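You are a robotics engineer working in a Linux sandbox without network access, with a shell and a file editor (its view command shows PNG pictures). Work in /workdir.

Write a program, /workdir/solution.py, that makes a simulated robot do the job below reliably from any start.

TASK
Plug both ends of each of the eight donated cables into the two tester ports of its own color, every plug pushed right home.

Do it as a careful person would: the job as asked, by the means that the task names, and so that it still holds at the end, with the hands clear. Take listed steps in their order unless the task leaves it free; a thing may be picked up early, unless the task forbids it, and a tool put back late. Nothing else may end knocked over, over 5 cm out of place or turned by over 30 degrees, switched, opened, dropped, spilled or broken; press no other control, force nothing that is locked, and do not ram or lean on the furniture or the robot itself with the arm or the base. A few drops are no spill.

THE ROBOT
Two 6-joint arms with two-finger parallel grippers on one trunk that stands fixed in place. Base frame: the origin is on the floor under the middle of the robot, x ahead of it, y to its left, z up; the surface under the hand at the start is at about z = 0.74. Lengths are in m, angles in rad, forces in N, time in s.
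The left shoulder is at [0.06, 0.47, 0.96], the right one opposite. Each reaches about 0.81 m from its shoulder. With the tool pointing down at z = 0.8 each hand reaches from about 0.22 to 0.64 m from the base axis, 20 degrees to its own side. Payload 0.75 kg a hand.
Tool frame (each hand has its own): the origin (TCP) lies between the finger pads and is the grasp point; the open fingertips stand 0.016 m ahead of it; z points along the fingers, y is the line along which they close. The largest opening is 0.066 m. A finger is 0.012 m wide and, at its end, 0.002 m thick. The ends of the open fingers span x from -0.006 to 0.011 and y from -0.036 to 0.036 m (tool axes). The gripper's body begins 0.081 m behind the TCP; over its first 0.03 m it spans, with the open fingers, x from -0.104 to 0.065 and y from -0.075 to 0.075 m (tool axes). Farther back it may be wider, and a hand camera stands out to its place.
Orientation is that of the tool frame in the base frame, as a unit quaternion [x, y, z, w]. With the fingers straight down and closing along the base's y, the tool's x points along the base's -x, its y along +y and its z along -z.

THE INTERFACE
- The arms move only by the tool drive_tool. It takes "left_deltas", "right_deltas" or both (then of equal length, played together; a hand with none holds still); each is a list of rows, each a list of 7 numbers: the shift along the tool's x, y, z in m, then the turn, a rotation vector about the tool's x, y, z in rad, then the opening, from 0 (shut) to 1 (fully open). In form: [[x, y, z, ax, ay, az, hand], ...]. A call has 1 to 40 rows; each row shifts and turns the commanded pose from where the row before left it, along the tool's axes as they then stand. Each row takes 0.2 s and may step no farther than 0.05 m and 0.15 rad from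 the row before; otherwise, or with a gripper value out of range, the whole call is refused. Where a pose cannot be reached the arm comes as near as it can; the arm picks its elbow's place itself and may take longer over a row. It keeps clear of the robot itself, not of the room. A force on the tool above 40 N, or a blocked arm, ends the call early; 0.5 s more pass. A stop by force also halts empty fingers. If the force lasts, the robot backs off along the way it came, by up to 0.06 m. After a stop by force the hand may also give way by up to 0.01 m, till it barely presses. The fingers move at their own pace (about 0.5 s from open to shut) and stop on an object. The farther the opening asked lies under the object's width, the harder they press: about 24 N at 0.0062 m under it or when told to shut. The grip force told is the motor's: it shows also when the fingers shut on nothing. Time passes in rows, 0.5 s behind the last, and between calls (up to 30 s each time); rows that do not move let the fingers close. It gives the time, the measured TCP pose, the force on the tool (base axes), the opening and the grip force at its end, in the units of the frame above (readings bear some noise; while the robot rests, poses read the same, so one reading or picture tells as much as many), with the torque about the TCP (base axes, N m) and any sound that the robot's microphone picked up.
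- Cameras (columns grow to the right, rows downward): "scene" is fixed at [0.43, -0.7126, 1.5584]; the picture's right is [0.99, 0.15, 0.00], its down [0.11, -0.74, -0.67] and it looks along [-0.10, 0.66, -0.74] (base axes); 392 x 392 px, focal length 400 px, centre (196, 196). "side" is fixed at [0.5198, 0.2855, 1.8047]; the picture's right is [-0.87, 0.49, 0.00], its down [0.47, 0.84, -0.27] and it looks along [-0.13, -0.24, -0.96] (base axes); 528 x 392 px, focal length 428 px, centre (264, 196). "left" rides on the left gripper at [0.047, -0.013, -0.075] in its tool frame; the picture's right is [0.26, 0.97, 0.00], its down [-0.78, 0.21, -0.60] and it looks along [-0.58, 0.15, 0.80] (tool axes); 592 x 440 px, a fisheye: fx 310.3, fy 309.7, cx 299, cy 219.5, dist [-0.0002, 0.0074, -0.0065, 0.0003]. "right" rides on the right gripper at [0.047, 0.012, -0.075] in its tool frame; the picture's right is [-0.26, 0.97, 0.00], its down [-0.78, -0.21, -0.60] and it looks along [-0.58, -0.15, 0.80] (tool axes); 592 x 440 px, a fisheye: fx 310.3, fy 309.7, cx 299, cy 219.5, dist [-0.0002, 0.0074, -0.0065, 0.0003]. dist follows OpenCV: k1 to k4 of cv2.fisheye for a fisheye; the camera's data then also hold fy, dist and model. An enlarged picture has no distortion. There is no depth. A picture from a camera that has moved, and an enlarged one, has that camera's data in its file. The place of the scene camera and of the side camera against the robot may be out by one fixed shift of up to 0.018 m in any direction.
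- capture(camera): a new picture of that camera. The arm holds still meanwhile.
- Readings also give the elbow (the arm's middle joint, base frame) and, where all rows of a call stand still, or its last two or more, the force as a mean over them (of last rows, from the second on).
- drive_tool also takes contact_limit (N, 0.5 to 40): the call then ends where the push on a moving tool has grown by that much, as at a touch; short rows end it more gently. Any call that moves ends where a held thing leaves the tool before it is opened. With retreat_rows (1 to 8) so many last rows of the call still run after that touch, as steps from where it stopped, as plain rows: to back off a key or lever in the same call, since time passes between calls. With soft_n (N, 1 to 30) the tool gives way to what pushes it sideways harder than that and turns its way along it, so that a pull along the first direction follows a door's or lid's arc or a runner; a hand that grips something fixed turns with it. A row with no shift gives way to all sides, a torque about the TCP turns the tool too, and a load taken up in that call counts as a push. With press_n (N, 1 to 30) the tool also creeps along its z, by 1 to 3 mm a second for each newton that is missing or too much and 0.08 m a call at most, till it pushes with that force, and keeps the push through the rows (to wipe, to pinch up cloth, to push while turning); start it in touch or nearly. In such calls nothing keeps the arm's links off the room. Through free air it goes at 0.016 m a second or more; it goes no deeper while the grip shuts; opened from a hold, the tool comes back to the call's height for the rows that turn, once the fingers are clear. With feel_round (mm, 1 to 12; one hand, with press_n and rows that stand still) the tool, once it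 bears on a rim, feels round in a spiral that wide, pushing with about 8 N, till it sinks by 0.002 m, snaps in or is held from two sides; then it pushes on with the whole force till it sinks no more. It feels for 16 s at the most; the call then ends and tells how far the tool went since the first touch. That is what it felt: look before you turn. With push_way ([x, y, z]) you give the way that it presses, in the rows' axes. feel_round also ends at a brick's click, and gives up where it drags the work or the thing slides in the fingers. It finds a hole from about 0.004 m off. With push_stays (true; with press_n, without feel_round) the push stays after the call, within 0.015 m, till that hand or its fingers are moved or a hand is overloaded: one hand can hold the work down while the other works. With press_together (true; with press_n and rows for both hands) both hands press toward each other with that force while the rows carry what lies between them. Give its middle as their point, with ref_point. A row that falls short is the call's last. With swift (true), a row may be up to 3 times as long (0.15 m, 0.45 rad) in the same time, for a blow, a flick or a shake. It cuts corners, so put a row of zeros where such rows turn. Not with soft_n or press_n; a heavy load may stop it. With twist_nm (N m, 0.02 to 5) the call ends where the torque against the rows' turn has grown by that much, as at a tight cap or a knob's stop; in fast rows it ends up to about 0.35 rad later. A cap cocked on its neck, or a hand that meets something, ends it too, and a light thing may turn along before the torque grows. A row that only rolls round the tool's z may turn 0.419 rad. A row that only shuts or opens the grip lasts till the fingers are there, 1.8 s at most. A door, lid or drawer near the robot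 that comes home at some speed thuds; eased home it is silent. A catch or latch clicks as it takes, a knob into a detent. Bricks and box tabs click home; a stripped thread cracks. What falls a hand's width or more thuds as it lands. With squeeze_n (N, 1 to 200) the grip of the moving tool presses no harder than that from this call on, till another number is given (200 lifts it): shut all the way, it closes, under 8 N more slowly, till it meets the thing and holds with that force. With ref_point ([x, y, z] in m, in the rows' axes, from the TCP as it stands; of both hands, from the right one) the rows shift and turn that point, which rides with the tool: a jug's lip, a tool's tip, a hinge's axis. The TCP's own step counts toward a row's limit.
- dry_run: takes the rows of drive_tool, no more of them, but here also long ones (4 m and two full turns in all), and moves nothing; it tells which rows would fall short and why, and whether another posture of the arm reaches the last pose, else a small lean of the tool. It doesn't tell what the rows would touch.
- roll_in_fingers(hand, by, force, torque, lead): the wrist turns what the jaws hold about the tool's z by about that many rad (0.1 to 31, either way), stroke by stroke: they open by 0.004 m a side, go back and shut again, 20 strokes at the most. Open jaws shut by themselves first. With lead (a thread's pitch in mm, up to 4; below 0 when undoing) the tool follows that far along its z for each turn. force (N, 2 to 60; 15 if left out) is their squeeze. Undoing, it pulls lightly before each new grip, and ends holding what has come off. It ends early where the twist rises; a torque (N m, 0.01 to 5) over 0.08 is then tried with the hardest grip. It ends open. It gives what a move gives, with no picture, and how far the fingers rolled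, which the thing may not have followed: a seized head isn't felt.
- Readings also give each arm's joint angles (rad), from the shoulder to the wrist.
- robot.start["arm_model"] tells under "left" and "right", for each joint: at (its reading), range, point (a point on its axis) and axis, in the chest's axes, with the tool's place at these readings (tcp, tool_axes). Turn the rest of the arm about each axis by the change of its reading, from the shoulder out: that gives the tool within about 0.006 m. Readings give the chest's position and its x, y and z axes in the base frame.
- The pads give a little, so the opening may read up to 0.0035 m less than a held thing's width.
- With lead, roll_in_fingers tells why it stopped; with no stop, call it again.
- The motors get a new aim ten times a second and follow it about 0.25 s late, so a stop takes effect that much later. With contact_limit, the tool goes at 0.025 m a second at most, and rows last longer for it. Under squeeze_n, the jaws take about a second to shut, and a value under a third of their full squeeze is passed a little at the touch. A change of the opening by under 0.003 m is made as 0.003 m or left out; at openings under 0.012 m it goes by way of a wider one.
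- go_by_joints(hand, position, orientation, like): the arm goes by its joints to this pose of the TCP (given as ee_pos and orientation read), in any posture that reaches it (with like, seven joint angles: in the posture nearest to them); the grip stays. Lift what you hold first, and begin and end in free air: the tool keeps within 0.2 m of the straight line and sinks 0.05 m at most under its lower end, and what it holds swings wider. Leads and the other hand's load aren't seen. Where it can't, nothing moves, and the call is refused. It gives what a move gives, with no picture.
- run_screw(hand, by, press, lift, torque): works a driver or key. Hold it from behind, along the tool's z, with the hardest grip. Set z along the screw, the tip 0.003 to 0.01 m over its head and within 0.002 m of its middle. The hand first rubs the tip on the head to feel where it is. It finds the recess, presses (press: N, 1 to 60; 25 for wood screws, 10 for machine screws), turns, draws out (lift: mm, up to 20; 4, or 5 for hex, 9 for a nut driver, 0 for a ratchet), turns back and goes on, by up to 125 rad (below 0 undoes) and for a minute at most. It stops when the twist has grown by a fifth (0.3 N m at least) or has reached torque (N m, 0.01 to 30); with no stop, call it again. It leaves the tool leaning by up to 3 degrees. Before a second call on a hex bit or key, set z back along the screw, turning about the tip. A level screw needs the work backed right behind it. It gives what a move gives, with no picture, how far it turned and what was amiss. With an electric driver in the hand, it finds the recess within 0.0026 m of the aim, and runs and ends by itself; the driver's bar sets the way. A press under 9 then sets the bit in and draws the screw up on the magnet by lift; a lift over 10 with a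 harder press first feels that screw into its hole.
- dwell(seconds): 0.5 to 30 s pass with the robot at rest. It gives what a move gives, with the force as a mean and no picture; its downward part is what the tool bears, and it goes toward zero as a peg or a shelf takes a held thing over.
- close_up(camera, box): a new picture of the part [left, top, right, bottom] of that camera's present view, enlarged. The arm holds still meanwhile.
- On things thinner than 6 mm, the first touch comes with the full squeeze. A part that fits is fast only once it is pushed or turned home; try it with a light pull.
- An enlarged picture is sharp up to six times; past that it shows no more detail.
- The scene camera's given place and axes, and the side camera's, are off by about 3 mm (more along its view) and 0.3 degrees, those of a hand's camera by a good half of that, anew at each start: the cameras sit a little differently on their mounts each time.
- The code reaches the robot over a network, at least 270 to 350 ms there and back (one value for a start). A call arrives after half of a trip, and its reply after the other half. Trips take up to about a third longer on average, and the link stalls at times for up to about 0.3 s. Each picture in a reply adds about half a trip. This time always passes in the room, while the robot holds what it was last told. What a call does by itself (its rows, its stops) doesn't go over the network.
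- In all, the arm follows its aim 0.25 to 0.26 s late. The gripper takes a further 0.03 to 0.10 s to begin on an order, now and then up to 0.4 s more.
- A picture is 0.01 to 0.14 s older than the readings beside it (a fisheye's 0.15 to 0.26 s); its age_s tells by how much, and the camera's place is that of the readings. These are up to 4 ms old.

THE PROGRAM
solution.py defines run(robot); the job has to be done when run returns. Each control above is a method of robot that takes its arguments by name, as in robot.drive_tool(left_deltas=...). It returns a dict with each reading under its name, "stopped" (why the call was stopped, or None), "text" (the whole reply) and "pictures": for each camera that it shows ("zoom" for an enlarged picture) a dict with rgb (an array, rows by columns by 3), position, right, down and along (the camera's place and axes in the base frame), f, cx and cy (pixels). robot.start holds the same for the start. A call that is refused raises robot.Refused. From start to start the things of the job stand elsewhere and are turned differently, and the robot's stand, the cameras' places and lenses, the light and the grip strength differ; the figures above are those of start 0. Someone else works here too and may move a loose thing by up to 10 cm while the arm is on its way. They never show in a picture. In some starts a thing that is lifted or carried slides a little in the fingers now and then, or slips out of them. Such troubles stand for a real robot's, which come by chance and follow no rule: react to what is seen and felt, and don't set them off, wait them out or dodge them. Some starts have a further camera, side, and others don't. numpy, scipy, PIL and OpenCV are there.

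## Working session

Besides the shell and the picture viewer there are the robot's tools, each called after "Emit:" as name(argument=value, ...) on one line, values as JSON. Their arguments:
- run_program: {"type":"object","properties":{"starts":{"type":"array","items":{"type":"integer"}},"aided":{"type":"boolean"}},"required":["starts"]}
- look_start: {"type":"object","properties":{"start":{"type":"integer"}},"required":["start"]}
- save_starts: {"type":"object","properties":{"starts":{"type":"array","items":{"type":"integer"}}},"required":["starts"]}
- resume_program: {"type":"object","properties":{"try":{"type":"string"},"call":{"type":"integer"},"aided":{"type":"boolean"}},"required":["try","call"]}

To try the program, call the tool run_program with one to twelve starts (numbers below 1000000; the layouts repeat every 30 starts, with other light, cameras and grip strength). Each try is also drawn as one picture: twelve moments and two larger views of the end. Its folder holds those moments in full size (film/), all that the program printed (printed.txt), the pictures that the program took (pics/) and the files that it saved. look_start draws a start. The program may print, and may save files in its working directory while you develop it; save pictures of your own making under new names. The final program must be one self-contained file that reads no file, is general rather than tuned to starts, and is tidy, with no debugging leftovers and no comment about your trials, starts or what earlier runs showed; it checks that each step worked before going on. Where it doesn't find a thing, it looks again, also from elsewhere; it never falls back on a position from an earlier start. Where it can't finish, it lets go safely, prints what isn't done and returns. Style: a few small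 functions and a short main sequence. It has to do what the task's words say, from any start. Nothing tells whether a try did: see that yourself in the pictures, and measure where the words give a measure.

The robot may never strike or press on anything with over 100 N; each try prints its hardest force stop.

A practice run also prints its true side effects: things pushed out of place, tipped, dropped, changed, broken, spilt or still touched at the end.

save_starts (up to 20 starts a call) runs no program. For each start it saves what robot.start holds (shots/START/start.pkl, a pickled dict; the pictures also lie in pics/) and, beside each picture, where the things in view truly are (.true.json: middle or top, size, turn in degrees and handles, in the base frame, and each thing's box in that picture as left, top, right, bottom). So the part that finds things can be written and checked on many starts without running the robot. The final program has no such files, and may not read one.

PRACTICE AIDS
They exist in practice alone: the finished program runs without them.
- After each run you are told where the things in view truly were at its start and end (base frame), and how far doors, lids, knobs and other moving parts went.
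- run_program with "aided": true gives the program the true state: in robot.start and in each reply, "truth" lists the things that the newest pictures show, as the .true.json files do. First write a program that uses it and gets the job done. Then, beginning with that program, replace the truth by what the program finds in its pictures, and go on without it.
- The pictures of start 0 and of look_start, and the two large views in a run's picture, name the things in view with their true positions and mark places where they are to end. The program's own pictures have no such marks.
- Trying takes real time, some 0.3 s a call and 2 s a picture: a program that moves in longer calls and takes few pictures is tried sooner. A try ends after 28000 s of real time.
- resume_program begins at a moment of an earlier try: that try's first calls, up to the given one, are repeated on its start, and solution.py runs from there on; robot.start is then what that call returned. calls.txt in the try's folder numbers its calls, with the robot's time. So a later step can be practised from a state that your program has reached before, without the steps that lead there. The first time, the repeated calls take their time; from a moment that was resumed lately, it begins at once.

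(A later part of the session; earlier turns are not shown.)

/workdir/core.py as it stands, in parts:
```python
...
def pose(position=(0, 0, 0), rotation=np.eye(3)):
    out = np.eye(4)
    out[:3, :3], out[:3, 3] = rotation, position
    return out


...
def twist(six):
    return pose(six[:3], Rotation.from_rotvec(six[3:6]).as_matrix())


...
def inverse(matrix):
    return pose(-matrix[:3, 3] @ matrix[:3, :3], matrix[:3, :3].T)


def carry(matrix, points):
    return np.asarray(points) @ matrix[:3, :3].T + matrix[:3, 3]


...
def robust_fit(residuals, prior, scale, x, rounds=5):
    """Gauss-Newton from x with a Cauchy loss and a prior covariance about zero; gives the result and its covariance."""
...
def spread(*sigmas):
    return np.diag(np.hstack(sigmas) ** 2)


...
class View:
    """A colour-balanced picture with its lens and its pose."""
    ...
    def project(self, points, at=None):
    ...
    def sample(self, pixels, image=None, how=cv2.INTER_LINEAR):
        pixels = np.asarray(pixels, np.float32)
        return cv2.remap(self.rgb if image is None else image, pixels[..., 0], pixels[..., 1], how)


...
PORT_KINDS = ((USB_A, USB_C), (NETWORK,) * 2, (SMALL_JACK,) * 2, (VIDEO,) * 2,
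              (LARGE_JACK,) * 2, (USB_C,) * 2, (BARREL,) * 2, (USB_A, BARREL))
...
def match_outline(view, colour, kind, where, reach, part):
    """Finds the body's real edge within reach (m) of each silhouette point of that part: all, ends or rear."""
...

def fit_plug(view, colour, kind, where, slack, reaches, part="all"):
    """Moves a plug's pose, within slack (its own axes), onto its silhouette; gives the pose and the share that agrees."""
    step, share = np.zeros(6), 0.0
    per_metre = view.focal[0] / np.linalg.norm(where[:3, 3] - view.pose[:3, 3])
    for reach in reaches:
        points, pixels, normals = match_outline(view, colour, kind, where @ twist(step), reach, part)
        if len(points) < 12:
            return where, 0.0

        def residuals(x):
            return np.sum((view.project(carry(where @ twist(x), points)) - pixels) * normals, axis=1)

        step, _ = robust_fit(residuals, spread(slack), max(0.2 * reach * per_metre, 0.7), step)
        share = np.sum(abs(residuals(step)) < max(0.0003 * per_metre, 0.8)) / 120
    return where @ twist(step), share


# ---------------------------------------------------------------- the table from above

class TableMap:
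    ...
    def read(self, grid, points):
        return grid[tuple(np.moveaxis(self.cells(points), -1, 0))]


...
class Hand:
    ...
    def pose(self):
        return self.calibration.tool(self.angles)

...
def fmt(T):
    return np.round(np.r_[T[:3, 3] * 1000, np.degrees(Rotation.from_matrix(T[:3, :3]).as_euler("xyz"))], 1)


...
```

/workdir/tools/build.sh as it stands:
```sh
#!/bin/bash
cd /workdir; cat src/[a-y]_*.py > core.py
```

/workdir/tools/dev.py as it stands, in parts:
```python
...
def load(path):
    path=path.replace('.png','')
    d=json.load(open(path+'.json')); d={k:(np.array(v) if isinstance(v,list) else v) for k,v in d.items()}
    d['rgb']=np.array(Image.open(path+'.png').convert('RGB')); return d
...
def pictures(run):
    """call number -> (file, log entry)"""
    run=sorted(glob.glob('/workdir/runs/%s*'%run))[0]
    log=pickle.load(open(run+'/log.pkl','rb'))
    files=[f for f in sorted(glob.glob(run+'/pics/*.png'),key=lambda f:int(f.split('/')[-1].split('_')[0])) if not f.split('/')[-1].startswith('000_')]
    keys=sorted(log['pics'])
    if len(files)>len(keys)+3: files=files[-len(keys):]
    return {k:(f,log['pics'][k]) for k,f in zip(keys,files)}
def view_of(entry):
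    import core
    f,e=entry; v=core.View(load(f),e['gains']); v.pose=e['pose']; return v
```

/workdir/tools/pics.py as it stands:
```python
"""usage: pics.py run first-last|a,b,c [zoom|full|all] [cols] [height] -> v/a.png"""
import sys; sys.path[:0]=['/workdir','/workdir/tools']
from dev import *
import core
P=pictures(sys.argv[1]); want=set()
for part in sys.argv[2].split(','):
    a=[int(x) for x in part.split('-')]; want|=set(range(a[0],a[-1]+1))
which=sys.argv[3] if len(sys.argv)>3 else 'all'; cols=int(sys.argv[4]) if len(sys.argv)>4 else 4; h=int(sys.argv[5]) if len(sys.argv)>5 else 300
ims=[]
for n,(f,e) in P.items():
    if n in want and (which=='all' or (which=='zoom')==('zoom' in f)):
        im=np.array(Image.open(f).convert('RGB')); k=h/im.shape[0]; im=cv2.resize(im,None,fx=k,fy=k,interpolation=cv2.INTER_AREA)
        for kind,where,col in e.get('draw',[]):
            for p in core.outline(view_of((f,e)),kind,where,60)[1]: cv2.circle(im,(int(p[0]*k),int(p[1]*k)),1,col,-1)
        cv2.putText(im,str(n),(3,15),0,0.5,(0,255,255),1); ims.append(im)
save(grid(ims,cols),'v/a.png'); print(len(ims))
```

View /workdir/v/a.png

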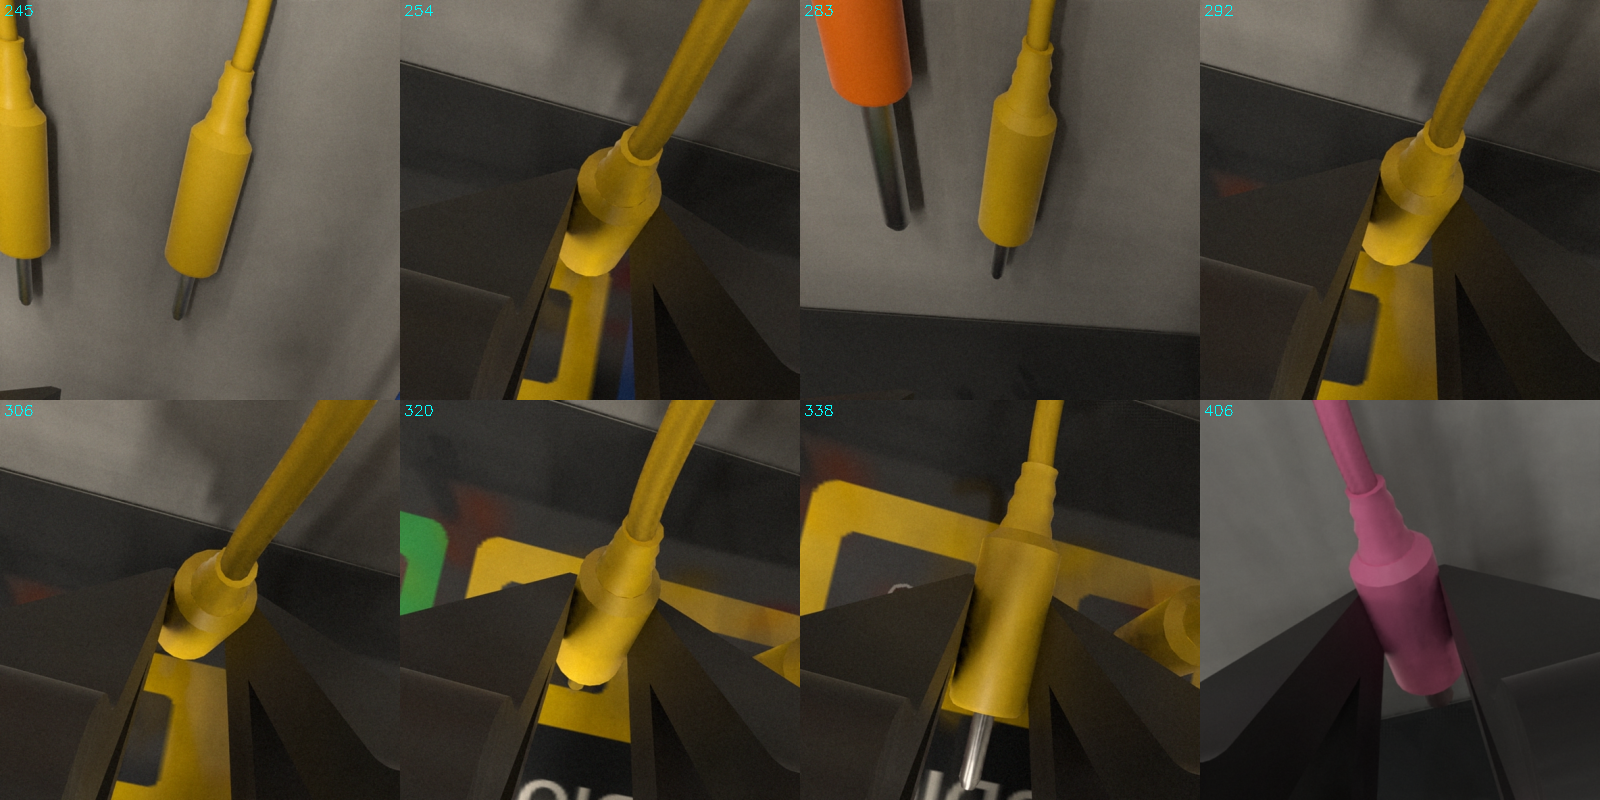

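```bash
cd /workdir && for s in 2 3 0; do echo == $s; grep -E "insert|measure|push|felt|SETBACK" runs/019_start$s/printed.txt | cut -c1-420 | head -44; done; grep -n "feel_round" runs/019_start3/calls.txt | cut -c1-400 | head
```

```text
== 2
  insert Port(colour=2, side=1) left effort 28 tilt 29 roll 0
  measure [ 0.7  0.5  0.1 -0.  -0.4 -0. ] share 0.30
  measure [-0.5 -0.   0.1 -0.  -0.1 -0. ] share 0.29
  push  -4.3,-0.7,-0.3@0/7 -2.8,-0.3,-0.4@0/7 -1.7,0.5,0.1@0/8 0.3,-0.1,0.7@0/7 0.7,0.0,0.3@0/12 2.9,0.4,0.2@1/9 3.6,0.4,-0.6@0/13 3.7,0.5,-0.7@1/14 5.7,0.5,-0.6@3/11 6.2,0.5,-0.7@3/14 7.1,0.5,-0.9@4/16 7.4,0.6,-0.9@5/17 7.8,0.5,-0.8@7/17 8.5,0.5,-0.5@9/15 8.6,0.5,-0.6@10/18 10.2,0.6,-0.6@12/17 10.2,0.6,-0.7@12/26 11.3,0.6,-0.6@14/21 12.4,0.5,-0.7@15/28 13.7,0.6,-0.4@15/26 16.2,0.6,-0.1@16/24 18.9,0.4,0.1@14/23 20.8,
  SETBACK stopped in row 4 (left hand): the force on the tool passed its limit at 40 N (the readings are from after the stop); the commanded pose is now the measured one
  SETBACK no plug there
  insert Port(colour=2, side=1) left effort 28 tilt 29 roll 0
  measure [ 4.1  0.8  0.1 -0.  -0.3 -0. ] share 0.30
  measure [ 0.1  0.3  1.3 -0.  -1.4 -0.1] share 0.28
  push  -8.2,-9.4,2.4@0/16 -8.3,-9.3,1.9@1/17 -8.2,-9.2,1.8@3/16 -8.1,-9.1,1.8@5/18 -8.1,-9.2,1.8@6/20 tip [-8.1 -9.2  1.8] no 
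  measure [-0.8 -0.2 -0.2 -0.  -2.3 -0.1] share 0.28
  push  -4.6,-9.4,2.9@0/16 -4.6,-9.2,2.7@1/15 -4.8,-8.8,2.9@4/18 -4.7,-8.7,2.9@6/22 tip [-4.7 -8.7  2.9] no 
  measure [-0.  -0.1  0.5 -0.  -0.4 -0.1] share 0.25
  push  -4.7,-9.5,3.3@0/15 -4.6,-9.5,3.1@1/15 -4.3,-9.3,3.0@3/16 -3.9,-9.3,2.9@4/18 -3.7,-9.2,3.0@6/18 tip [-3.7 -9.2  3. ] no 
  measure [-0.2 -0.2  0.1 -0.  -0.5 -0.1] share 0.25
  push  -6.2,-9.7,2.3@0/15 -6.2,-9.4,2.2@1/15 -5.9,-9.7,2.2@3/17 -5.8,-9.6,2.2@5/17 -5.7,-9.5,2.4@6/19 tip [-5.7 -9.5  2.4] no 
  SETBACK the plug won't go in
  insert Port(colour=5, side=-1) right effort 29 tilt 45 roll 0
  measure [ 2.5 -0.5  0.2 -0.  -0.7  0. ] share 0.36
  measure [-0.4  0.3  0.1  0.  -1.7 -0. ] share 0.34
  push  -3.9,-0.6,-0.2@0/6 -2.1,-0.2,-0.1@0/9 0.1,-0.1,0.1@0/11 1.6,0.2,-0.3@0/11 1.8,0.3,-0.3@0/10 2.8,0.5,-0.0@1/13 2.9,0.5,-0.1@2/14 3.1,0.6,-0.2@4/13 3.3,0.7,-0.4@6/15 4.6,0.6,-0.3@8/11 4.8,0.5,-0.5@8/18 5.0,0.4,-0.4@10/21 6.0,0.3,-0.6@12/20 7.9,0.0,-0.6@13/19 tip [ 7.9  0.  -0.6] SNAP 
  insert Port(colour=5, side=1) right effort 32 tilt 40 roll 0
  measure [ 1.4  0.   0.1 -0.  -0.5  0. ] share 0.27
  measure [-0.1  0.1  0.4  0.  -0.8 -0. ] share 0.38
  push  -3.9,-0.7,0.0@0/7 -3.2,0.1,-1.9@0/10 0.4,-3.9,-1.1@1/10 0.6,0.6,-1.5@0/9 0.6,1.1,-1.5@1/11 0.7,1.1,-1.5@4/10 0.8,1.5,-1.7@6/7 tip [ 0.8  1.5 -1.7] no 
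  measure [-0.7 -0.1 -0.8 -0.   0.   0. ] share 0.40
  felt [ 2.5  1.1 -1.5] False None
  push  2.8,1.4,-1.5@0/16 4.0,1.5,-0.6@1/16 4.2,2.1,-1.4@2/17 4.3,2.1,-1.5@4/20 4.4,2.0,-1.6@6/16 4.6,2.0,-1.7@8/20 8.3,1.1,-1.2@10/23 tip [ 8.3  1.1 -1.2] SNAP 
  SETBACK the arm fell short
  SETBACK the arm fell short
  SETBACK the arm fell short
== 3
  insert Port(colour=2, side=1) left effort 28 tilt 29 roll 0
  measure [ 1.4  0.7  0.1 -0.  -0.5 -0. ] share 0.30
  measure [-0.6  0.1  0.6 -0.  -1.5 -0. ] share 0.29
  push  -4.9,-0.4,0.4@0/8 -3.5,0.0,-0.0@0/8 -1.3,0.1,0.7@0/6 1.1,-0.4,1.0@0/5 1.2,-0.1,0.2@0/12 1.4,0.1,0.2@1/15 1.5,0.1,0.1@3/11 5.4,1.1,1.0@6/11 tip [5.4 1.1 1. ] no 
  measure [-0.6 -0.1  0.3 -0.  -0.7 -0. ] share 0.28
  push  -1.3,0.2,-0.2@0/8 0.4,0.1,0.5@0/9 1.0,-0.4,0.0@0/9 1.1,-0.4,-0.1@1/12 1.1,-0.5,-0.2@3/9 5.4,1.0,0.7@5/8 6.0,1.1,0.7@1/13 8.4,1.0,0.5@2/13 8.7,0.7,0.2@1/16 9.3,0.9,-0.1@3/18 10.5,0.9,-0.2@4/11 10.7,1.0,-0.3@5/17 10.8,0.9,-0.5@7/20 11.0,0.8,-0.6@9/21 12.3,0.8,-0.6@11/23 13.7,0.9,-0.5@11/16 tip [13.7  0.9 -0.5] SNAP 
  insert Port(colour=2, side=-1) left effort 29 tilt 29 roll 0
  measure [ 0.   0.9  0.1 -0.  -0.3 -0. ] share 0.29
  measure [-0.5 -0.2  0.3 -0.  -0.7 -0. ] share 0.29
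  push  -4.6,-1.3,-0.7@0/9 -3.4,0.0,-0.8@0/7 -0.7,1.5,-0.3@0/8 0.8,-0.4,0.2@0/11 0.7,-0.3,0.1@0/13 0.8,-0.5,-0.0@2/13 3.9,0.7,0.7@4/13 4.7,0.4,0.2@2/16 4.8,0.5,0.1@3/15 6.3,0.4,-0.1@5/15 7.5,0.4,-0.0@5/17 7.9,0.3,-0.2@5/14 8.4,0.4,-0.5@7/17 8.7,0.4,-0.5@8/19 9.5,0.6,-0.5@10/20 9.5,0.6,-0.4@11/25 9.7,0.5,-0.5@13/23 9.8,0.5,-0.7@15/29 9.9,0.8,-0.9@17/32 12.2,1.0,-0.5@20/27 15.2,0.9,-0.4@18/30 tip [15.2  0.9 -0.4] SNAP 
  insert Port(colour=5, side=-1) right effort 27 tilt 25 roll 0
  measure [ 1.5  0.1  0.1 -0.  -0.5  0. ] share 0.37
  measure [-0.2 -0.1  0.4  0.  -0.8  0. ] share 0.37
  push  -4.8,-0.4,0.4@0/7 -4.3,-0.2,-0.0@0/9 0.3,-2.1,0.9@1/8 0.4,-1.1,-1.4@0/12 0.2,0.4,-1.9@2/9 0.3,0.6,-2.2@4/8 0.5,1.1,-2.4@6/7 tip [ 0.5  1.1 -2.4] no 
  measure [-0.5 -0.4  0.1  0.  -0.1  0. ] share 0.35
  felt [ 6.1  0.6 -0.7] True stopped in row 2 (right hand): it sank and bears again, or is held from two sides; the commanded pose is now the measured one
  insert Port(colour=5, side=1) right effort 28 tilt 29 roll 0
  measure [ 1.   0.3  0.1 -0.  -0.5  0. ] share 0.38
  measure [ 0.1  0.   0.5  0.  -0.8 -0. ] share 0.38
  push  -4.6,-0.2,-0.1@0/9 -3.9,0.7,-0.2@0/8 -0.6,-2.3,-0.6@1/6 0.6,-0.4,-0.5@0/11 0.7,-0.2,-0.5@0/12 1.5,0.8,-0.7@2/7 1.7,1.0,-0.8@3/8 1.8,1.1,-0.8@5/12 2.4,1.3,-1.0@6/8 tip [ 2.4  1.3 -1. ] no 
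  measure [-0.4  0.   0.1  0.  -2.8 -0. ] share 0.36
  felt [ 3.1  1.6 -1.3] False None
  push  3.9,1.6,-1.4@0/21 6.7,1.8,-1.1@1/17 tip [ 6.7  1.8 -1.1] SNAP 
  SETBACK the arm fell short
  SETBACK the arm fell short
  SETBACK the arm fell short
== 0
  insert Port(colour=2, side=1) left effort 27 tilt 29 roll 0
  measure [-0.5  1.7  0.1 -0.  -0.4 -0. ] share 0.28
  measure [-0.1  0.1  1.  -0.  -1.  -0. ] share 0.28
  push  -4.2,0.4,-0.2@0/10 -2.8,0.2,0.2@0/9 0.8,-1.3,1.5@0/4 1.2,-0.1,-0.7@0/11 1.7,-0.2,-0.7@1/7 4.1,0.6,-0.2@3/6 4.6,0.5,-0.2@1/12 5.1,0.5,-0.5@3/14 6.9,0.5,-0.4@4/11 8.5,0.4,-0.0@4/15 9.2,0.5,-0.3@4/16 9.7,0.4,-0.3@5/16 9.8,0.2,-0.1@6/19 10.7,0.1,-0.6@9/16 10.8,0.1,-0.5@9/20 12.0,0.4,-0.0@12/22 14.3,0.2,0.1@12/21 15.7,0.4,-0.1@11/21 16.9,0.2,-0.1@11/21 18.4,0.0,-0.0@11/21 20.3,0.2,-0.1@11/20 tip [20.3  0.2 -0.1] n
  measure [-0.7  0.2  0.2 -0.   2.6 -0. ] share 0.08
  push  -2.4,-0.4,-0.7@0/9 1.4,2.3,0.3@1/5 3.5,0.4,-0.3@0/10 5.1,-1.6,-0.2@0/5 6.6,0.6,-0.3@0/7 7.6,0.0,0.0@0/10 9.9,1.6,-0.3@0/9 10.6,-0.4,-0.3@0/9 12.8,0.6,0.3@1/10 13.5,0.4,0.2@0/10 14.3,0.3,-0.0@1/14 15.3,0.4,-0.0@2/15 16.4,0.3,0.2@3/9 17.5,0.1,0.1@3/15 18.1,0.2,-0.0@4/17 tip [18.1  0.2 -0. ] no 
  measure [-0.8  0.   0.1 -0.   1.4 -0. ] share 0.10
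  push  -1.7,-0.3,-0.2@0/9 -0.2,0.6,-0.1@0/10 1.6,-0.5,0.0@0/9 3.3,-0.2,-0.3@0/9 4.7,0.0,0.3@0/9 6.1,-0.3,-0.3@0/9 8.7,1.0,-0.4@0/11 10.0,-0.4,-0.3@0/10 11.7,0.6,-0.1@0/9 12.7,0.4,-0.3@0/11 13.2,0.5,-0.4@0/12 14.5,0.2,-0.4@2/8 14.8,0.1,-0.4@2/11 16.6,0.1,-0.2@4/10 17.5,0.3,-0.4@3/15 17.9,0.2,-0.4@4/16 tip [17.9  0.2 -0.4] no 
  measure [-0.5  0.1  0.3 -0.   4.7 -0. ] share 0.08
  push  -1.5,-1.2,-0.1@0/9 -0.1,0.1,-0.7@0/10 1.9,-0.5,-0.1@0/6 3.1,0.1,0.1@0/9 5.4,0.6,0.6@0/10 7.2,-1.1,-0.4@0/10 8.5,0.1,-0.3@0/9 10.9,0.3,-0.2@0/9 12.6,0.2,-0.6@0/10 13.4,0.4,-0.6@0/9 14.1,0.2,-0.8@1/12 14.4,0.0,-0.7@2/13 16.2,0.5,-0.8@4/12 16.5,0.4,-0.8@3/14 18.2,0.1,-0.7@5/16 18.7,0.2,-0.7@5/16 tip [18.7  0.2 -0.7] no 
  SETBACK the plug won't go in
  insert Port(colour=2, side=1) left effort 27 tilt 29 roll 0
  measure [ 1.   1.9  0.1  0.  -0.5 -0. ] share 0.29
  measure [-0.4 -0.1  0.1 -0.  -1.2 -0. ] share 0.29
  push  -5.5,0.1,-0.8@0/10 -2.1,0.4,0.0@1/5 -1.8,-0.2,-0.6@0/10 1.2,1.5,0.1@1/9 3.0,0.6,0.2@0/10 3.3,0.4,-0.2@0/12 4.1,0.4,-0.3@1/12 5.2,0.2,-0.6@2/13 5.4,0.2,-0.5@3/14 7.0,0.3,-0.2@5/13 7.9,0.5,-0.2@5/15 8.6,0.4,-0.5@6/17 8.9,0.3,-0.6@7/17 9.5,0.1,-0.8@9/16 9.8,-0.0,-0.7@10/19 10.5,0.1,-0.4@12/20 10.9,0.1,-0.5@13/20 11.3,0.1,-0.5@15/22 14.6,0.3,0.8@16/20 tip [14.6  0.3  0.8] SNAP 
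  insert Port(colour=2, side=-1) left effort 29 tilt 40 roll 0
  measure [ 6.3  1.9  0.1 -0.   0.1 -0. ] share 0.13
  measure [0. 0. 0. 0. 0. 0.] share 0.00
  push  -4.9,-0.5,0.3@0/10 -3.5,-0.3,0.0@0/10 -3.4,-0.7,-0.4@0/9 -2.8,-0.4,-0.8@2/8 -0.9,0.0,-0.9@3/9 -0.3,-0.1,-0.7@3/11 0.0,-0.1,-0.7@4/12 0.9,0.1,-0.7@6/12 tip [ 0.9  0.1 -0.7] no 
  measure [ -0.1   0.4   0.6   0.  -14.7  -0. ] share 0.13
  push  -2.5,-0.5,-0.5@0/9 -1.6,-0.2,-1.1@1/7 -0.8,0.1,-0.7@2/9 -0.1,-0.1,-0.6@3/9 0.4,-0.1,-0.5@4/10 1.6,0.1,-0.4@6/13 tip [ 1.6  0.1 -0.4] no 
  measure [ -0.1   0.3   0.3  -0.  -15.3   0. ] share 0.15
  push  -1.9,-0.1,-0.3@0/9 -1.5,-0.4,-0.7@0/9 -0.2,-0.2,-0.9@2/10 0.3,-0.0,-0.9@2/13 0.7,-0.1,-0.8@4/8 1.5,-0.0,-0.8@5/14 1.7,-0.1,-0.8@6/11 tip [ 1.7 -0.1 -0.8] no 
  measure [  0.    0.4   0.5  -0.  -14.2   0. ] share 0.13
  push  -2.4,-0.7,-0.2@0/10 -1.1,-0.5,-1.5@1/8 -1.0,-0.5,-1.6@1/11 0.5,-0.1,-1.7@4/8 0.7,-0.0,-1.6@4/9 1.3,0.1,-0.9@5/11 1.5,0.1,-0.9@6/12 tip [ 1.5  0.1 -0.9] no 
  SETBACK the plug won't go in
  insert Port(colour=2, side=-1) left effort 29 tilt 40 roll 0
  measure [ 4.2  0.9  0.1  0.  -0.4  0. ] share 0.14
  measure [ 1.3  0.3  2.2  0.  -0.1 -0. ] share 0.33
  push  -4.7,-1.2,-0.0@0/9 -4.0,-1.7,-0.5@0/9 -0.5,0.8,0.9@1/6 1.0,0.1,0.5@0/13 1.1,-0.0,0.0@0/11 1.9,-0.3,-0.4@2/11 2.7,0.0,-0.7@3/12 3.0,0.0,-0.9@4/14 3.4,-0.4,-0.5@6/10 5.3,-0.2,-0.6@7/14 5.5,-0.1,-0.6@7/17 5.5,-0.3,-0.8@9/14 5.7,-0.6,-1.0@11/17 5.8,-0.5,-0.9@13/16 6.3,-0.6,-0.8@15/15 6.7,-0.4,-0.8@16/21 8.5,-0.0,0.0@18/17 8.5,-0.1,0.1@18/25 8.9,-0.5,0.0@20/24 11.7,0.4,1.0@21/21 tip [11.7  0.4  1. ] SNAP 
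  insert Port(colour=5, side=-1) right effort 26 tilt 25 roll 0
  measure [ 0.3  1.4  0.  -0.  -0.1 -0. ] share 0.37
  measure [ 0.1  0.  -0.1  0.  -0.1 -0. ] share 0.31
  push  -4.3,-0.3,-0.3@0/6 -1.8,0.6,0.5@0/3 -1.4,0.4,0.4@0/9 -0.2,1.0,0.3@1/9 0.1,1.0,0.4@2/11 0.9,0.9,0.3@3/14 1.4,1.0,0.2@4/16 1.7,1.0,-0.0@6/17 tip [ 1.7  1.  -0. ] no 
  measure [-0.1 -0.1  0.1  0.  -0.6  0. ] share 0.34
  felt [ 5.7  0.5 -1.5] True stopped in row 2 (right hand): it sank and bears again, or is held from two sides; the commanded pose is now the measured one
  insert Port(colour=5, side=1) right effort 27 tilt 25 roll 0
  measure [ 1.5  1.4  0.  -0.1 -0.3  0. ] share 0.29
  measure [ 0.2 -0.1 -0.  -0.1 -0.6  0. ] share 0.29
  push  -4.7,-0.0,-0.5@0/8 -1.6,-2.3,0.3@0/8 -0.8,-0.4,0.2@0/9 0.3,0.3,0.3@1/9 0.8,0.5,0.2@1/8 1.3,0.6,0.1@3/10 2.2,0.5,-0.2@4/9 2.4,0.7,-0.2@5/13 3.2,0.5,-0.1@7/11 3.3,0.5,-0.2@8/15 6.4,0.2,0.3@10/9 tip [6.4 0.2 0.3] SNAP 
  SETBACK the arm fell short
  insert Port(colour=3, side=1) left effort 31 tilt 45 roll 0
  measure [ 1.2  1.   0.2  0.1 -0.8 -0. ] share 0.55
  measure [-0.3  0.2 -0.   0.1 -0.3 -0. ] share 0.56
```

```bash
cd /workdir && cat > tools/t_reg.py <<'E'
import sys; sys.path[:0]=['/workdir','/workdir/tools']
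from dev import *
from core import *
for run in ('019_start2','019_start3','019_start0','017'):
    P=pictures(run); out={'left':[],'right':[]}
    for n in P:
        if n+1 in P and P[n][1]['kind']=='look' and P[n+1][1]['kind']=='look_at':
            w=View(load(P[n][0]),P[n][1]['gains']); z=View(load(P[n+1][0]),P[n][1]['gains'])
            # zoom pixel grid -> rays -> wide pixels
            k=4
            small=cv2.resize(z.rgb,None,fx=1/k,fy=1/k,interpolation=cv2.INTER_AREA)
            v,u=np.indices(small.shape[:2]); px=np.dstack([u,v])*k+(k-1)/2
            rays=np.dstack([(px-z.centre)/z.focal,np.ones(u.shape)])@z.read[:3,:3].T+z.read[:3,3]
            pw=w.project(rays)
            def res(s): 
                a=w.sample(pw+s,how=cv2.INTER_CUBIC); b=cv2.GaussianBlur(small,(0,0),1.0)
                a=a[5:-5,5:-5].reshape(-1,3); b=b[5:-5,5:-5].reshape(-1,3)
                return 1-np.corrcoef(a.ravel(),b.ravel())[0,1]
            from scipy.optimize import minimize
            r=minimize(res,[0.1,0.1],method='Nelder-Mead',options=dict(initial_simplex=[[0,0],[.6,0],[0,.6]],xatol=0.03))
            out[P[n][1]['side']].append([*r.x,r.fun,np.linalg.norm(w.read[:3,3]-z.read[:3,3])*1000])
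    for s in out:
        if out[s]: print(run,s,len(out[s]),np.median(out[s],0),np.std(out[s],0))
E
python3 tools/t_reg.py
```

```text
019_start2 left 9 [-0.13 -0.14  0.01  0.1 ] [0.14 0.23 0.   0.06]
019_start2 right 6 [-0.18 -0.24  0.01  0.14] [0.2  0.59 0.   0.14]
019_start3 left 6 [-0.24 -0.23  0.01  0.12] [0.44 0.29 0.   0.05]
019_start3 right 7 [-0.08  0.11  0.01  0.14] [0.06 0.15 0.   0.02]
019_start0 left 20 [-0.12 -0.03  0.01  0.14] [0.22 0.12 0.   0.04]
019_start0 right 6 [-0.13 -0.11  0.01  0.17] [0.07 0.43 0.   0.04]
017 left 21 [-0.18  0.    0.02  0.1 ] [0.22 0.47 0.   0.05]
017 right 16 [-0.09 -0.07  0.01  0.14] [12.8   5.22  0.15  0.02]
```

```bash
cd /workdir && cp -r src src_v1 && python3 - <<'E'
import re
p='src/c_plug.py'; s=open(p).read()
old=s[s.index('def fit_plug'):]
new='''def fit_plug(view, colour, kind, where, slack, reaches, part="all"):
    """Moves a plug's pose, within slack (its own axes), onto its silhouette; gives the pose and the share that agrees.

    A seventh unknown lets the silhouette swell or shrink a little, as it does with light and blur.
    """
    step, share = np.zeros(7), 0.0
    per_metre = view.focal[0] / np.linalg.norm(where[:3, 3] - view.pose[:3, 3])
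    for reach in reaches:
        points, pixels, normals = match_outline(view, colour, kind, where @ twist(step), reach, part)
        if len(points) < 12:
            return where, 0.0

        def residuals(x):
            return np.sum((view.project(carry(where @ twist(x), points)) - pixels) * normals, axis=1) + x[6] * per_metre

        step, _ = robust_fit(residuals, spread(slack, 5e-5), max(0.2 * reach * per_metre, 0.7), step)
        share = np.sum(abs(residuals(step)) < max(0.0003 * per_metre, 0.8)) / 120
    return where @ twist(step), share
'''
open(p,'w').write(s.replace(old,new))
E
bash tools/build.sh; cat > tools/t_meas.py <<'E'
import sys; sys.path[:0]=['/workdir','/workdir/tools']
from dev import *
from core import *
import core
# replay in-hand measurements
for run in ('019_start2','019_start3','019_start0'):
    P=pictures(run)
    for n,(f,e) in P.items():
        if e['kind']=='look_at' and len(e.get('draw',[]))==2:
            kind,got,_=e['draw'][0]; exp=e['draw'][1][1]; v=view_of((f,e))
            c=[c for c in range(8) if kind in PORT_KINDS[c]]
            air=exp[2,3]>0.015
            sl=[0.0005, 0.0003, 0.0005, 0.003, 0.1, 0.003] if air else [0.003, 0.001, 1e-4, 0.003, 0.005, 0.003]
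            w,sh=max((fit_plug(v,k,kind,exp,sl,(0.003,0.0015,0.001),"ends") for k in c),key=lambda r:r[1])
            print(run,n,kind.name,'air' if air else 'tab',fmt(inverse(exp)@got),fmt(inverse(exp)@w),'%.2f'%sh)
E
python3 tools/t_meas.py | cut -c1-170
```

```text
019_start2 52 small jack tab [ 0.7  0.5  0.1 -0.  -0.4 -0. ] [ 0.9  0.4  0.1  0.  -0.2 -0. ] 0.30
019_start2 55 small jack air [-0.5 -0.   0.1 -0.  -0.1 -0. ] [-0.4 -0.   0.1 -0.   0.1 -0. ] 0.29
019_start2 121 small jack tab [ 4.1  0.8  0.1 -0.  -0.3 -0. ] [ 4.2  0.8  0.1  0.  -0.2 -0.1] 0.30
019_start2 124 small jack air [ 0.1  0.3  1.3 -0.  -1.4 -0.1] [ 0.2  0.3  1.3 -0.  -1.1 -0.1] 0.29
019_start2 138 small jack air [-0.8 -0.2 -0.2 -0.  -2.3 -0.1] [-0.7 -0.1 -0.2 -0.  -1.8 -0.1] 0.28
019_start2 151 small jack air [-0.  -0.1  0.5 -0.  -0.4 -0.1] [ 0.  -0.1  0.4 -0.  -0.2 -0.1] 0.25
019_start2 165 small jack air [-0.2 -0.2  0.1 -0.  -0.5 -0.1] [-0.2 -0.2  0.1 -0.  -0.4 -0.1] 0.25
019_start2 210 USB-C tab [ 2.5 -0.5  0.2 -0.  -0.7  0. ] [ 2.4 -0.4  0.1  0.  -0.4 -0. ] 0.45
019_start2 213 USB-C air [-0.4  0.3  0.1  0.  -1.7 -0. ] [-0.4  0.3  0.1  0.  -1.3 -0. ] 0.36
019_start2 248 USB-C tab [ 1.4  0.   0.1 -0.  -0.5  0. ] [ 1.3 -0.   0.  -0.  -0.4  0. ] 0.27
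019_start2 251 USB-C air [-0.1  0.1  0.4  0.  -0.8 -0. ] [ 0.   0.1  0.3  0.  -0.7 -0. ] 0.38
019_start2 267 USB-C air [-0.7 -0.1 -0.8 -0.   0.   0. ] [-0.6 -0.1 -0.8 -0.   0.1  0. ] 0.38
019_start3 52 small jack tab [ 1.4  0.7  0.1 -0.  -0.5 -0. ] [ 1.5  0.6  0.1 -0.  -0.3 -0. ] 0.30
019_start3 55 small jack air [-0.6  0.1  0.6 -0.  -1.5 -0. ] [-0.5  0.1  0.5 -0.  -0.9 -0. ] 0.29
019_start3 72 small jack air [-0.6 -0.1  0.3 -0.  -0.7 -0. ] [-0.5 -0.1  0.2 -0.  -0.1 -0. ] 0.28
019_start3 109 small jack tab [ 0.   0.9  0.1 -0.  -0.3 -0. ] [ 0.2  0.9  0.1 -0.  -0.2 -0. ] 0.30
019_start3 112 small jack air [-0.5 -0.2  0.3 -0.  -0.7 -0. ] [-0.4 -0.2  0.2 -0.  -0.3 -0. ] 0.29
019_start3 171 USB-C tab [ 1.5  0.1  0.1 -0.  -0.5  0. ] [ 1.6  0.2  0.1 -0.  -0.3  0. ] 0.37
019_start3 174 USB-C air [-0.2 -0.1  0.4  0.  -0.8  0. ] [-0.1 -0.1  0.3  0.  -0.7  0. ] 0.37
019_start3 190 USB-C air [-0.5 -0.4  0.1  0.  -0.1  0. ] [-0.5 -0.4  0.   0.   0.   0. ] 0.35
019_start3 212 USB-C tab [ 1.   0.3  0.1 -0.  -0.5  0. ] [ 1.1  0.3  0.1 -0.  -0.3 -0. ] 0.38
019_start3 215 USB-C air [ 0.1  0.   0.5  0.  -0.8 -0. ] [ 0.2  0.   0.4  0.  -0.8 -0. ] 0.38
019_start3 233 USB-C air [-0.4  0.   0.1  0.  -2.8 -0. ] [-0.4  0.   0.1  0.  -2.7 -0. ] 0.36
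019_start0 52 small jack tab [-0.5  1.7  0.1 -0.  -0.4 -0. ] [-0.3  1.7  0.1 -0.  -0.2 -0. ] 0.29
019_start0 55 small jack air [-0.1  0.1  1.  -0.  -1.  -0. ] [ 0.   0.1  0.9 -0.  -0.7 -0. ] 0.28
019_start0 85 small jack air [-0.7  0.2  0.2 -0.   2.6 -0. ] [-0.7  0.3  0.1 -0.   1.5 -0. ] 0.09
019_start0 108 small jack air [-0.8  0.   0.1 -0.   1.4 -0. ] [-0.9  0.2 -0.  -0.  -0.6 -0. ] 0.10
019_start0 133 small jack air [-0.5  0.1  0.3 -0.   4.7 -0. ] [-0.6  0.2  0.2 -0.   3.1 -0. ] 0.09
019_start0 173 small jack tab [ 1.   1.9  0.1  0.  -0.5 -0. ] [ 1.2  1.9  0.1  0.  -0.3 -0. ] 0.29
019_start0 176 small jack air [-0.4 -0.1  0.1 -0.  -1.2 -0. ] [-0.3 -0.1  0.1 -0.  -1.  -0. ] 0.28
019_start0 217 small jack tab [ 6.3  1.9  0.1 -0.   0.1 -0. ] [ 6.4  1.9  0.1 -0.   0.1 -0. ] 0.16
019_start0 220 small jack air [0. 0. 0. 0. 0. 0.] [0. 0. 0. 0. 0. 0.] 0.00
019_start0 237 small jack air [ -0.1   0.4   0.6   0.  -14.7  -0. ] [ -0.1   0.4   0.5   0.  -14.7  -0. ] 0.12
019_start0 251 small jack air [ -0.1   0.3   0.3  -0.  -15.3   0. ] [ -0.1   0.3   0.3  -0.  -15.2   0. ] 0.15
019_start0 266 small jack tab [  0.    0.4   0.5  -0.  -14.2   0. ] [ 5.1  2.2  0.1 -0.  -0.   0. ] 0.21
019_start0 295 small jack tab [ 4.2  0.9  0.1  0.  -0.4  0. ] [ 4.7  1.   0.2  0.  -0.6 -0. ] 0.28
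019_start0 298 small jack tab [ 1.3  0.3  2.2  0.  -0.1 -0. ] [ 5.3  1.   0.1  0.  -0.4  0. ] 0.25
019_start0 355 USB-C tab [ 0.3  1.4  0.  -0.  -0.1 -0. ] [ 0.3  1.4  0.  -0.  -0.1 -0. ] 0.37
019_start0 358 USB-C air [ 0.1  0.  -0.1  0.  -0.1 -0. ] [ 0.   0.  -0.1  0.  -0.2 -0. ] 0.32
019_start0 375 USB-C air [-0.1 -0.1  0.1  0.  -0.6  0. ] [-0.1 -0.1  0.1  0.  -0.5  0. ] 0.34
019_start0 394 USB-C tab [ 1.5  1.4  0.  -0.1 -0.3  0. ] [ 1.5  1.4  0.  -0.1 -0.2  0. ] 0.29
019_start0 397 USB-C air [ 0.2 -0.1 -0.  -0.1 -0.6  0. ] [ 0.2 -0.1 -0.  -0.1 -0.7  0. ] 0.29
019_start0 471 video tab [ 1.2  1.   0.2  0.1 -0.8 -0. ] [ 1.5  1.   0.1  0.1 -0.5 -0. ] 0.54
019_start0 474 video air [-0.3  0.2 -0.   0.1 -0.3 -0. ] [-0.3  0.2 -0.   0.1 -0.2 -0. ] 0.56
019_start0 490 video air [-0.3 -0.1 -0.3  0.1 -0.1 -0. ] [-0.3 -0.1 -0.4  0.1 -0.  -0. ] 0.56
```

```bash
cd /workdir && python3 tools/pics.py 019_start0 45-55,210-220,290-298 zoom 5 320; grep -E "at grip|inspect" runs/019_start0/printed.txt | cut -c1-120; grep -E "at grip|inspect" runs/019_start2/printed.txt | cut -c1-120
```

```text
8
  inspect small jack [-51.4 152.3   6.2   0.   -0.    5.1] share 0.90
  at grip [ 0.4 -0.5 -0.4 -0.1  0.  -0. ] crowd 0 0 0 0
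  inspect small jack [-54.5 195.6   6.2   0.   -0.    8.1] share 0.91
  at grip [-0.9 -0.9  0.2  0.2  0.2 -0.3] crowd 0 0 0 0
  inspect small jack [-93.6 155.7   6.2   0.   -0.    8.6] share 0.90
  at grip [ 1.  -0.1 -0.4  0.  -0.1 -0. ] crowd 0 0 0 0
  inspect small jack [-67.9  94.2   6.2   0.   -0.  -26.4] share 0.89
  at grip [ 0.1 -0.3 -0.2 -0.1  0.1  0.3] crowd 20 20 28 16
  inspect small jack [-60.3  90.9   6.2   0.   -0.  -30.4] share 0.88
  at grip [-0.   0.3  0.3  0.1  0.   0.1] crowd 16 4 32 0
  inspect USB-C [-115.2 -112.5    5.1    0.     0.    11.4] share 0.92
  at grip [-0.5  0.5 -0.4 -0.1  0.   0.1] crowd 0 0 0 0
  inspect USB-C [ -99.1 -155.5    5.1    0.    -0.    12.6] share 0.94
  at grip [-1.   0.5  0.2  0.2 -0.1 -0.3] crowd 0 0 0 0
  inspect USB-C [-74.1 -69.8   5.1  -0.    0.   38.1] share 0.80
  at grip [ 0.7  0.5 -0.4  0.2  0.2 -0.2] crowd 48 28 72 12
  inspect large jack [-94.5  76.2   7.5  -0.   -0.   -0.7] share 0.93
  at grip [ 0.6  0.5  0.2  0.1 -0.   0.1] crowd 0 0 0 0
  inspect large jack [-189.6   35.3    7.5    0.    -0.    12. ] share 0.89
  at grip [-0.8 -1.  -0.9  0.3  0.1 -0.4] crowd 0 0 0 0
  inspect video [-94.4  -3.9   5.9  -0.   -0.    1.5] share 0.96
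  at grip [-0.4 -1.7  0.2  0.4  0.2 -0.1] crowd 0 0 0 0
  inspect small jack [-96.6 106.1   6.2   0.   -0.   -2.6] share 0.91
  at grip [ 0.2 -0.3  0.4 -0.1  0.2 -0. ] crowd 0 0 0 0
  inspect small jack [-88.5 150.9   6.2   0.   -0.   -2.5] share 0.91
  at grip [ 0.9  0.3  0.2  0.  -0.   0.2] crowd 0 0 0 0
  inspect small jack [-161.3  203.9    6.1    0.     0.  -150.8] share 0.18
  inspect small jack [-79.1  83.    6.1   0.   -0.  -38.2] share 0.59
  at grip [-0.6  0.6  0.3 -0.2  0.2 -0.1] crowd 4 4 4 0
  inspect USB-C [ -94.8 -105.8    5.2    0.    -0.    12.4] share 0.94
  at grip [ 0.3 -0.4  0.2 -0.2  0.  -0.2] crowd 0 0 0 0
  inspect USB-C [ -79.3 -148.3    5.2    0.    -0.    12.3] share 0.94
  at grip [-0.3 -0.7  0.7 -0.   0.3  0.3] crowd 0 0 0 0
  inspect USB-C [-64.2 -87.7   5.1   0.   -0.   33.2] share 0.80
  at grip [-0.7  0.1 -0.5  0.1 -0.1  0.1] crowd 68 40 88 24
```

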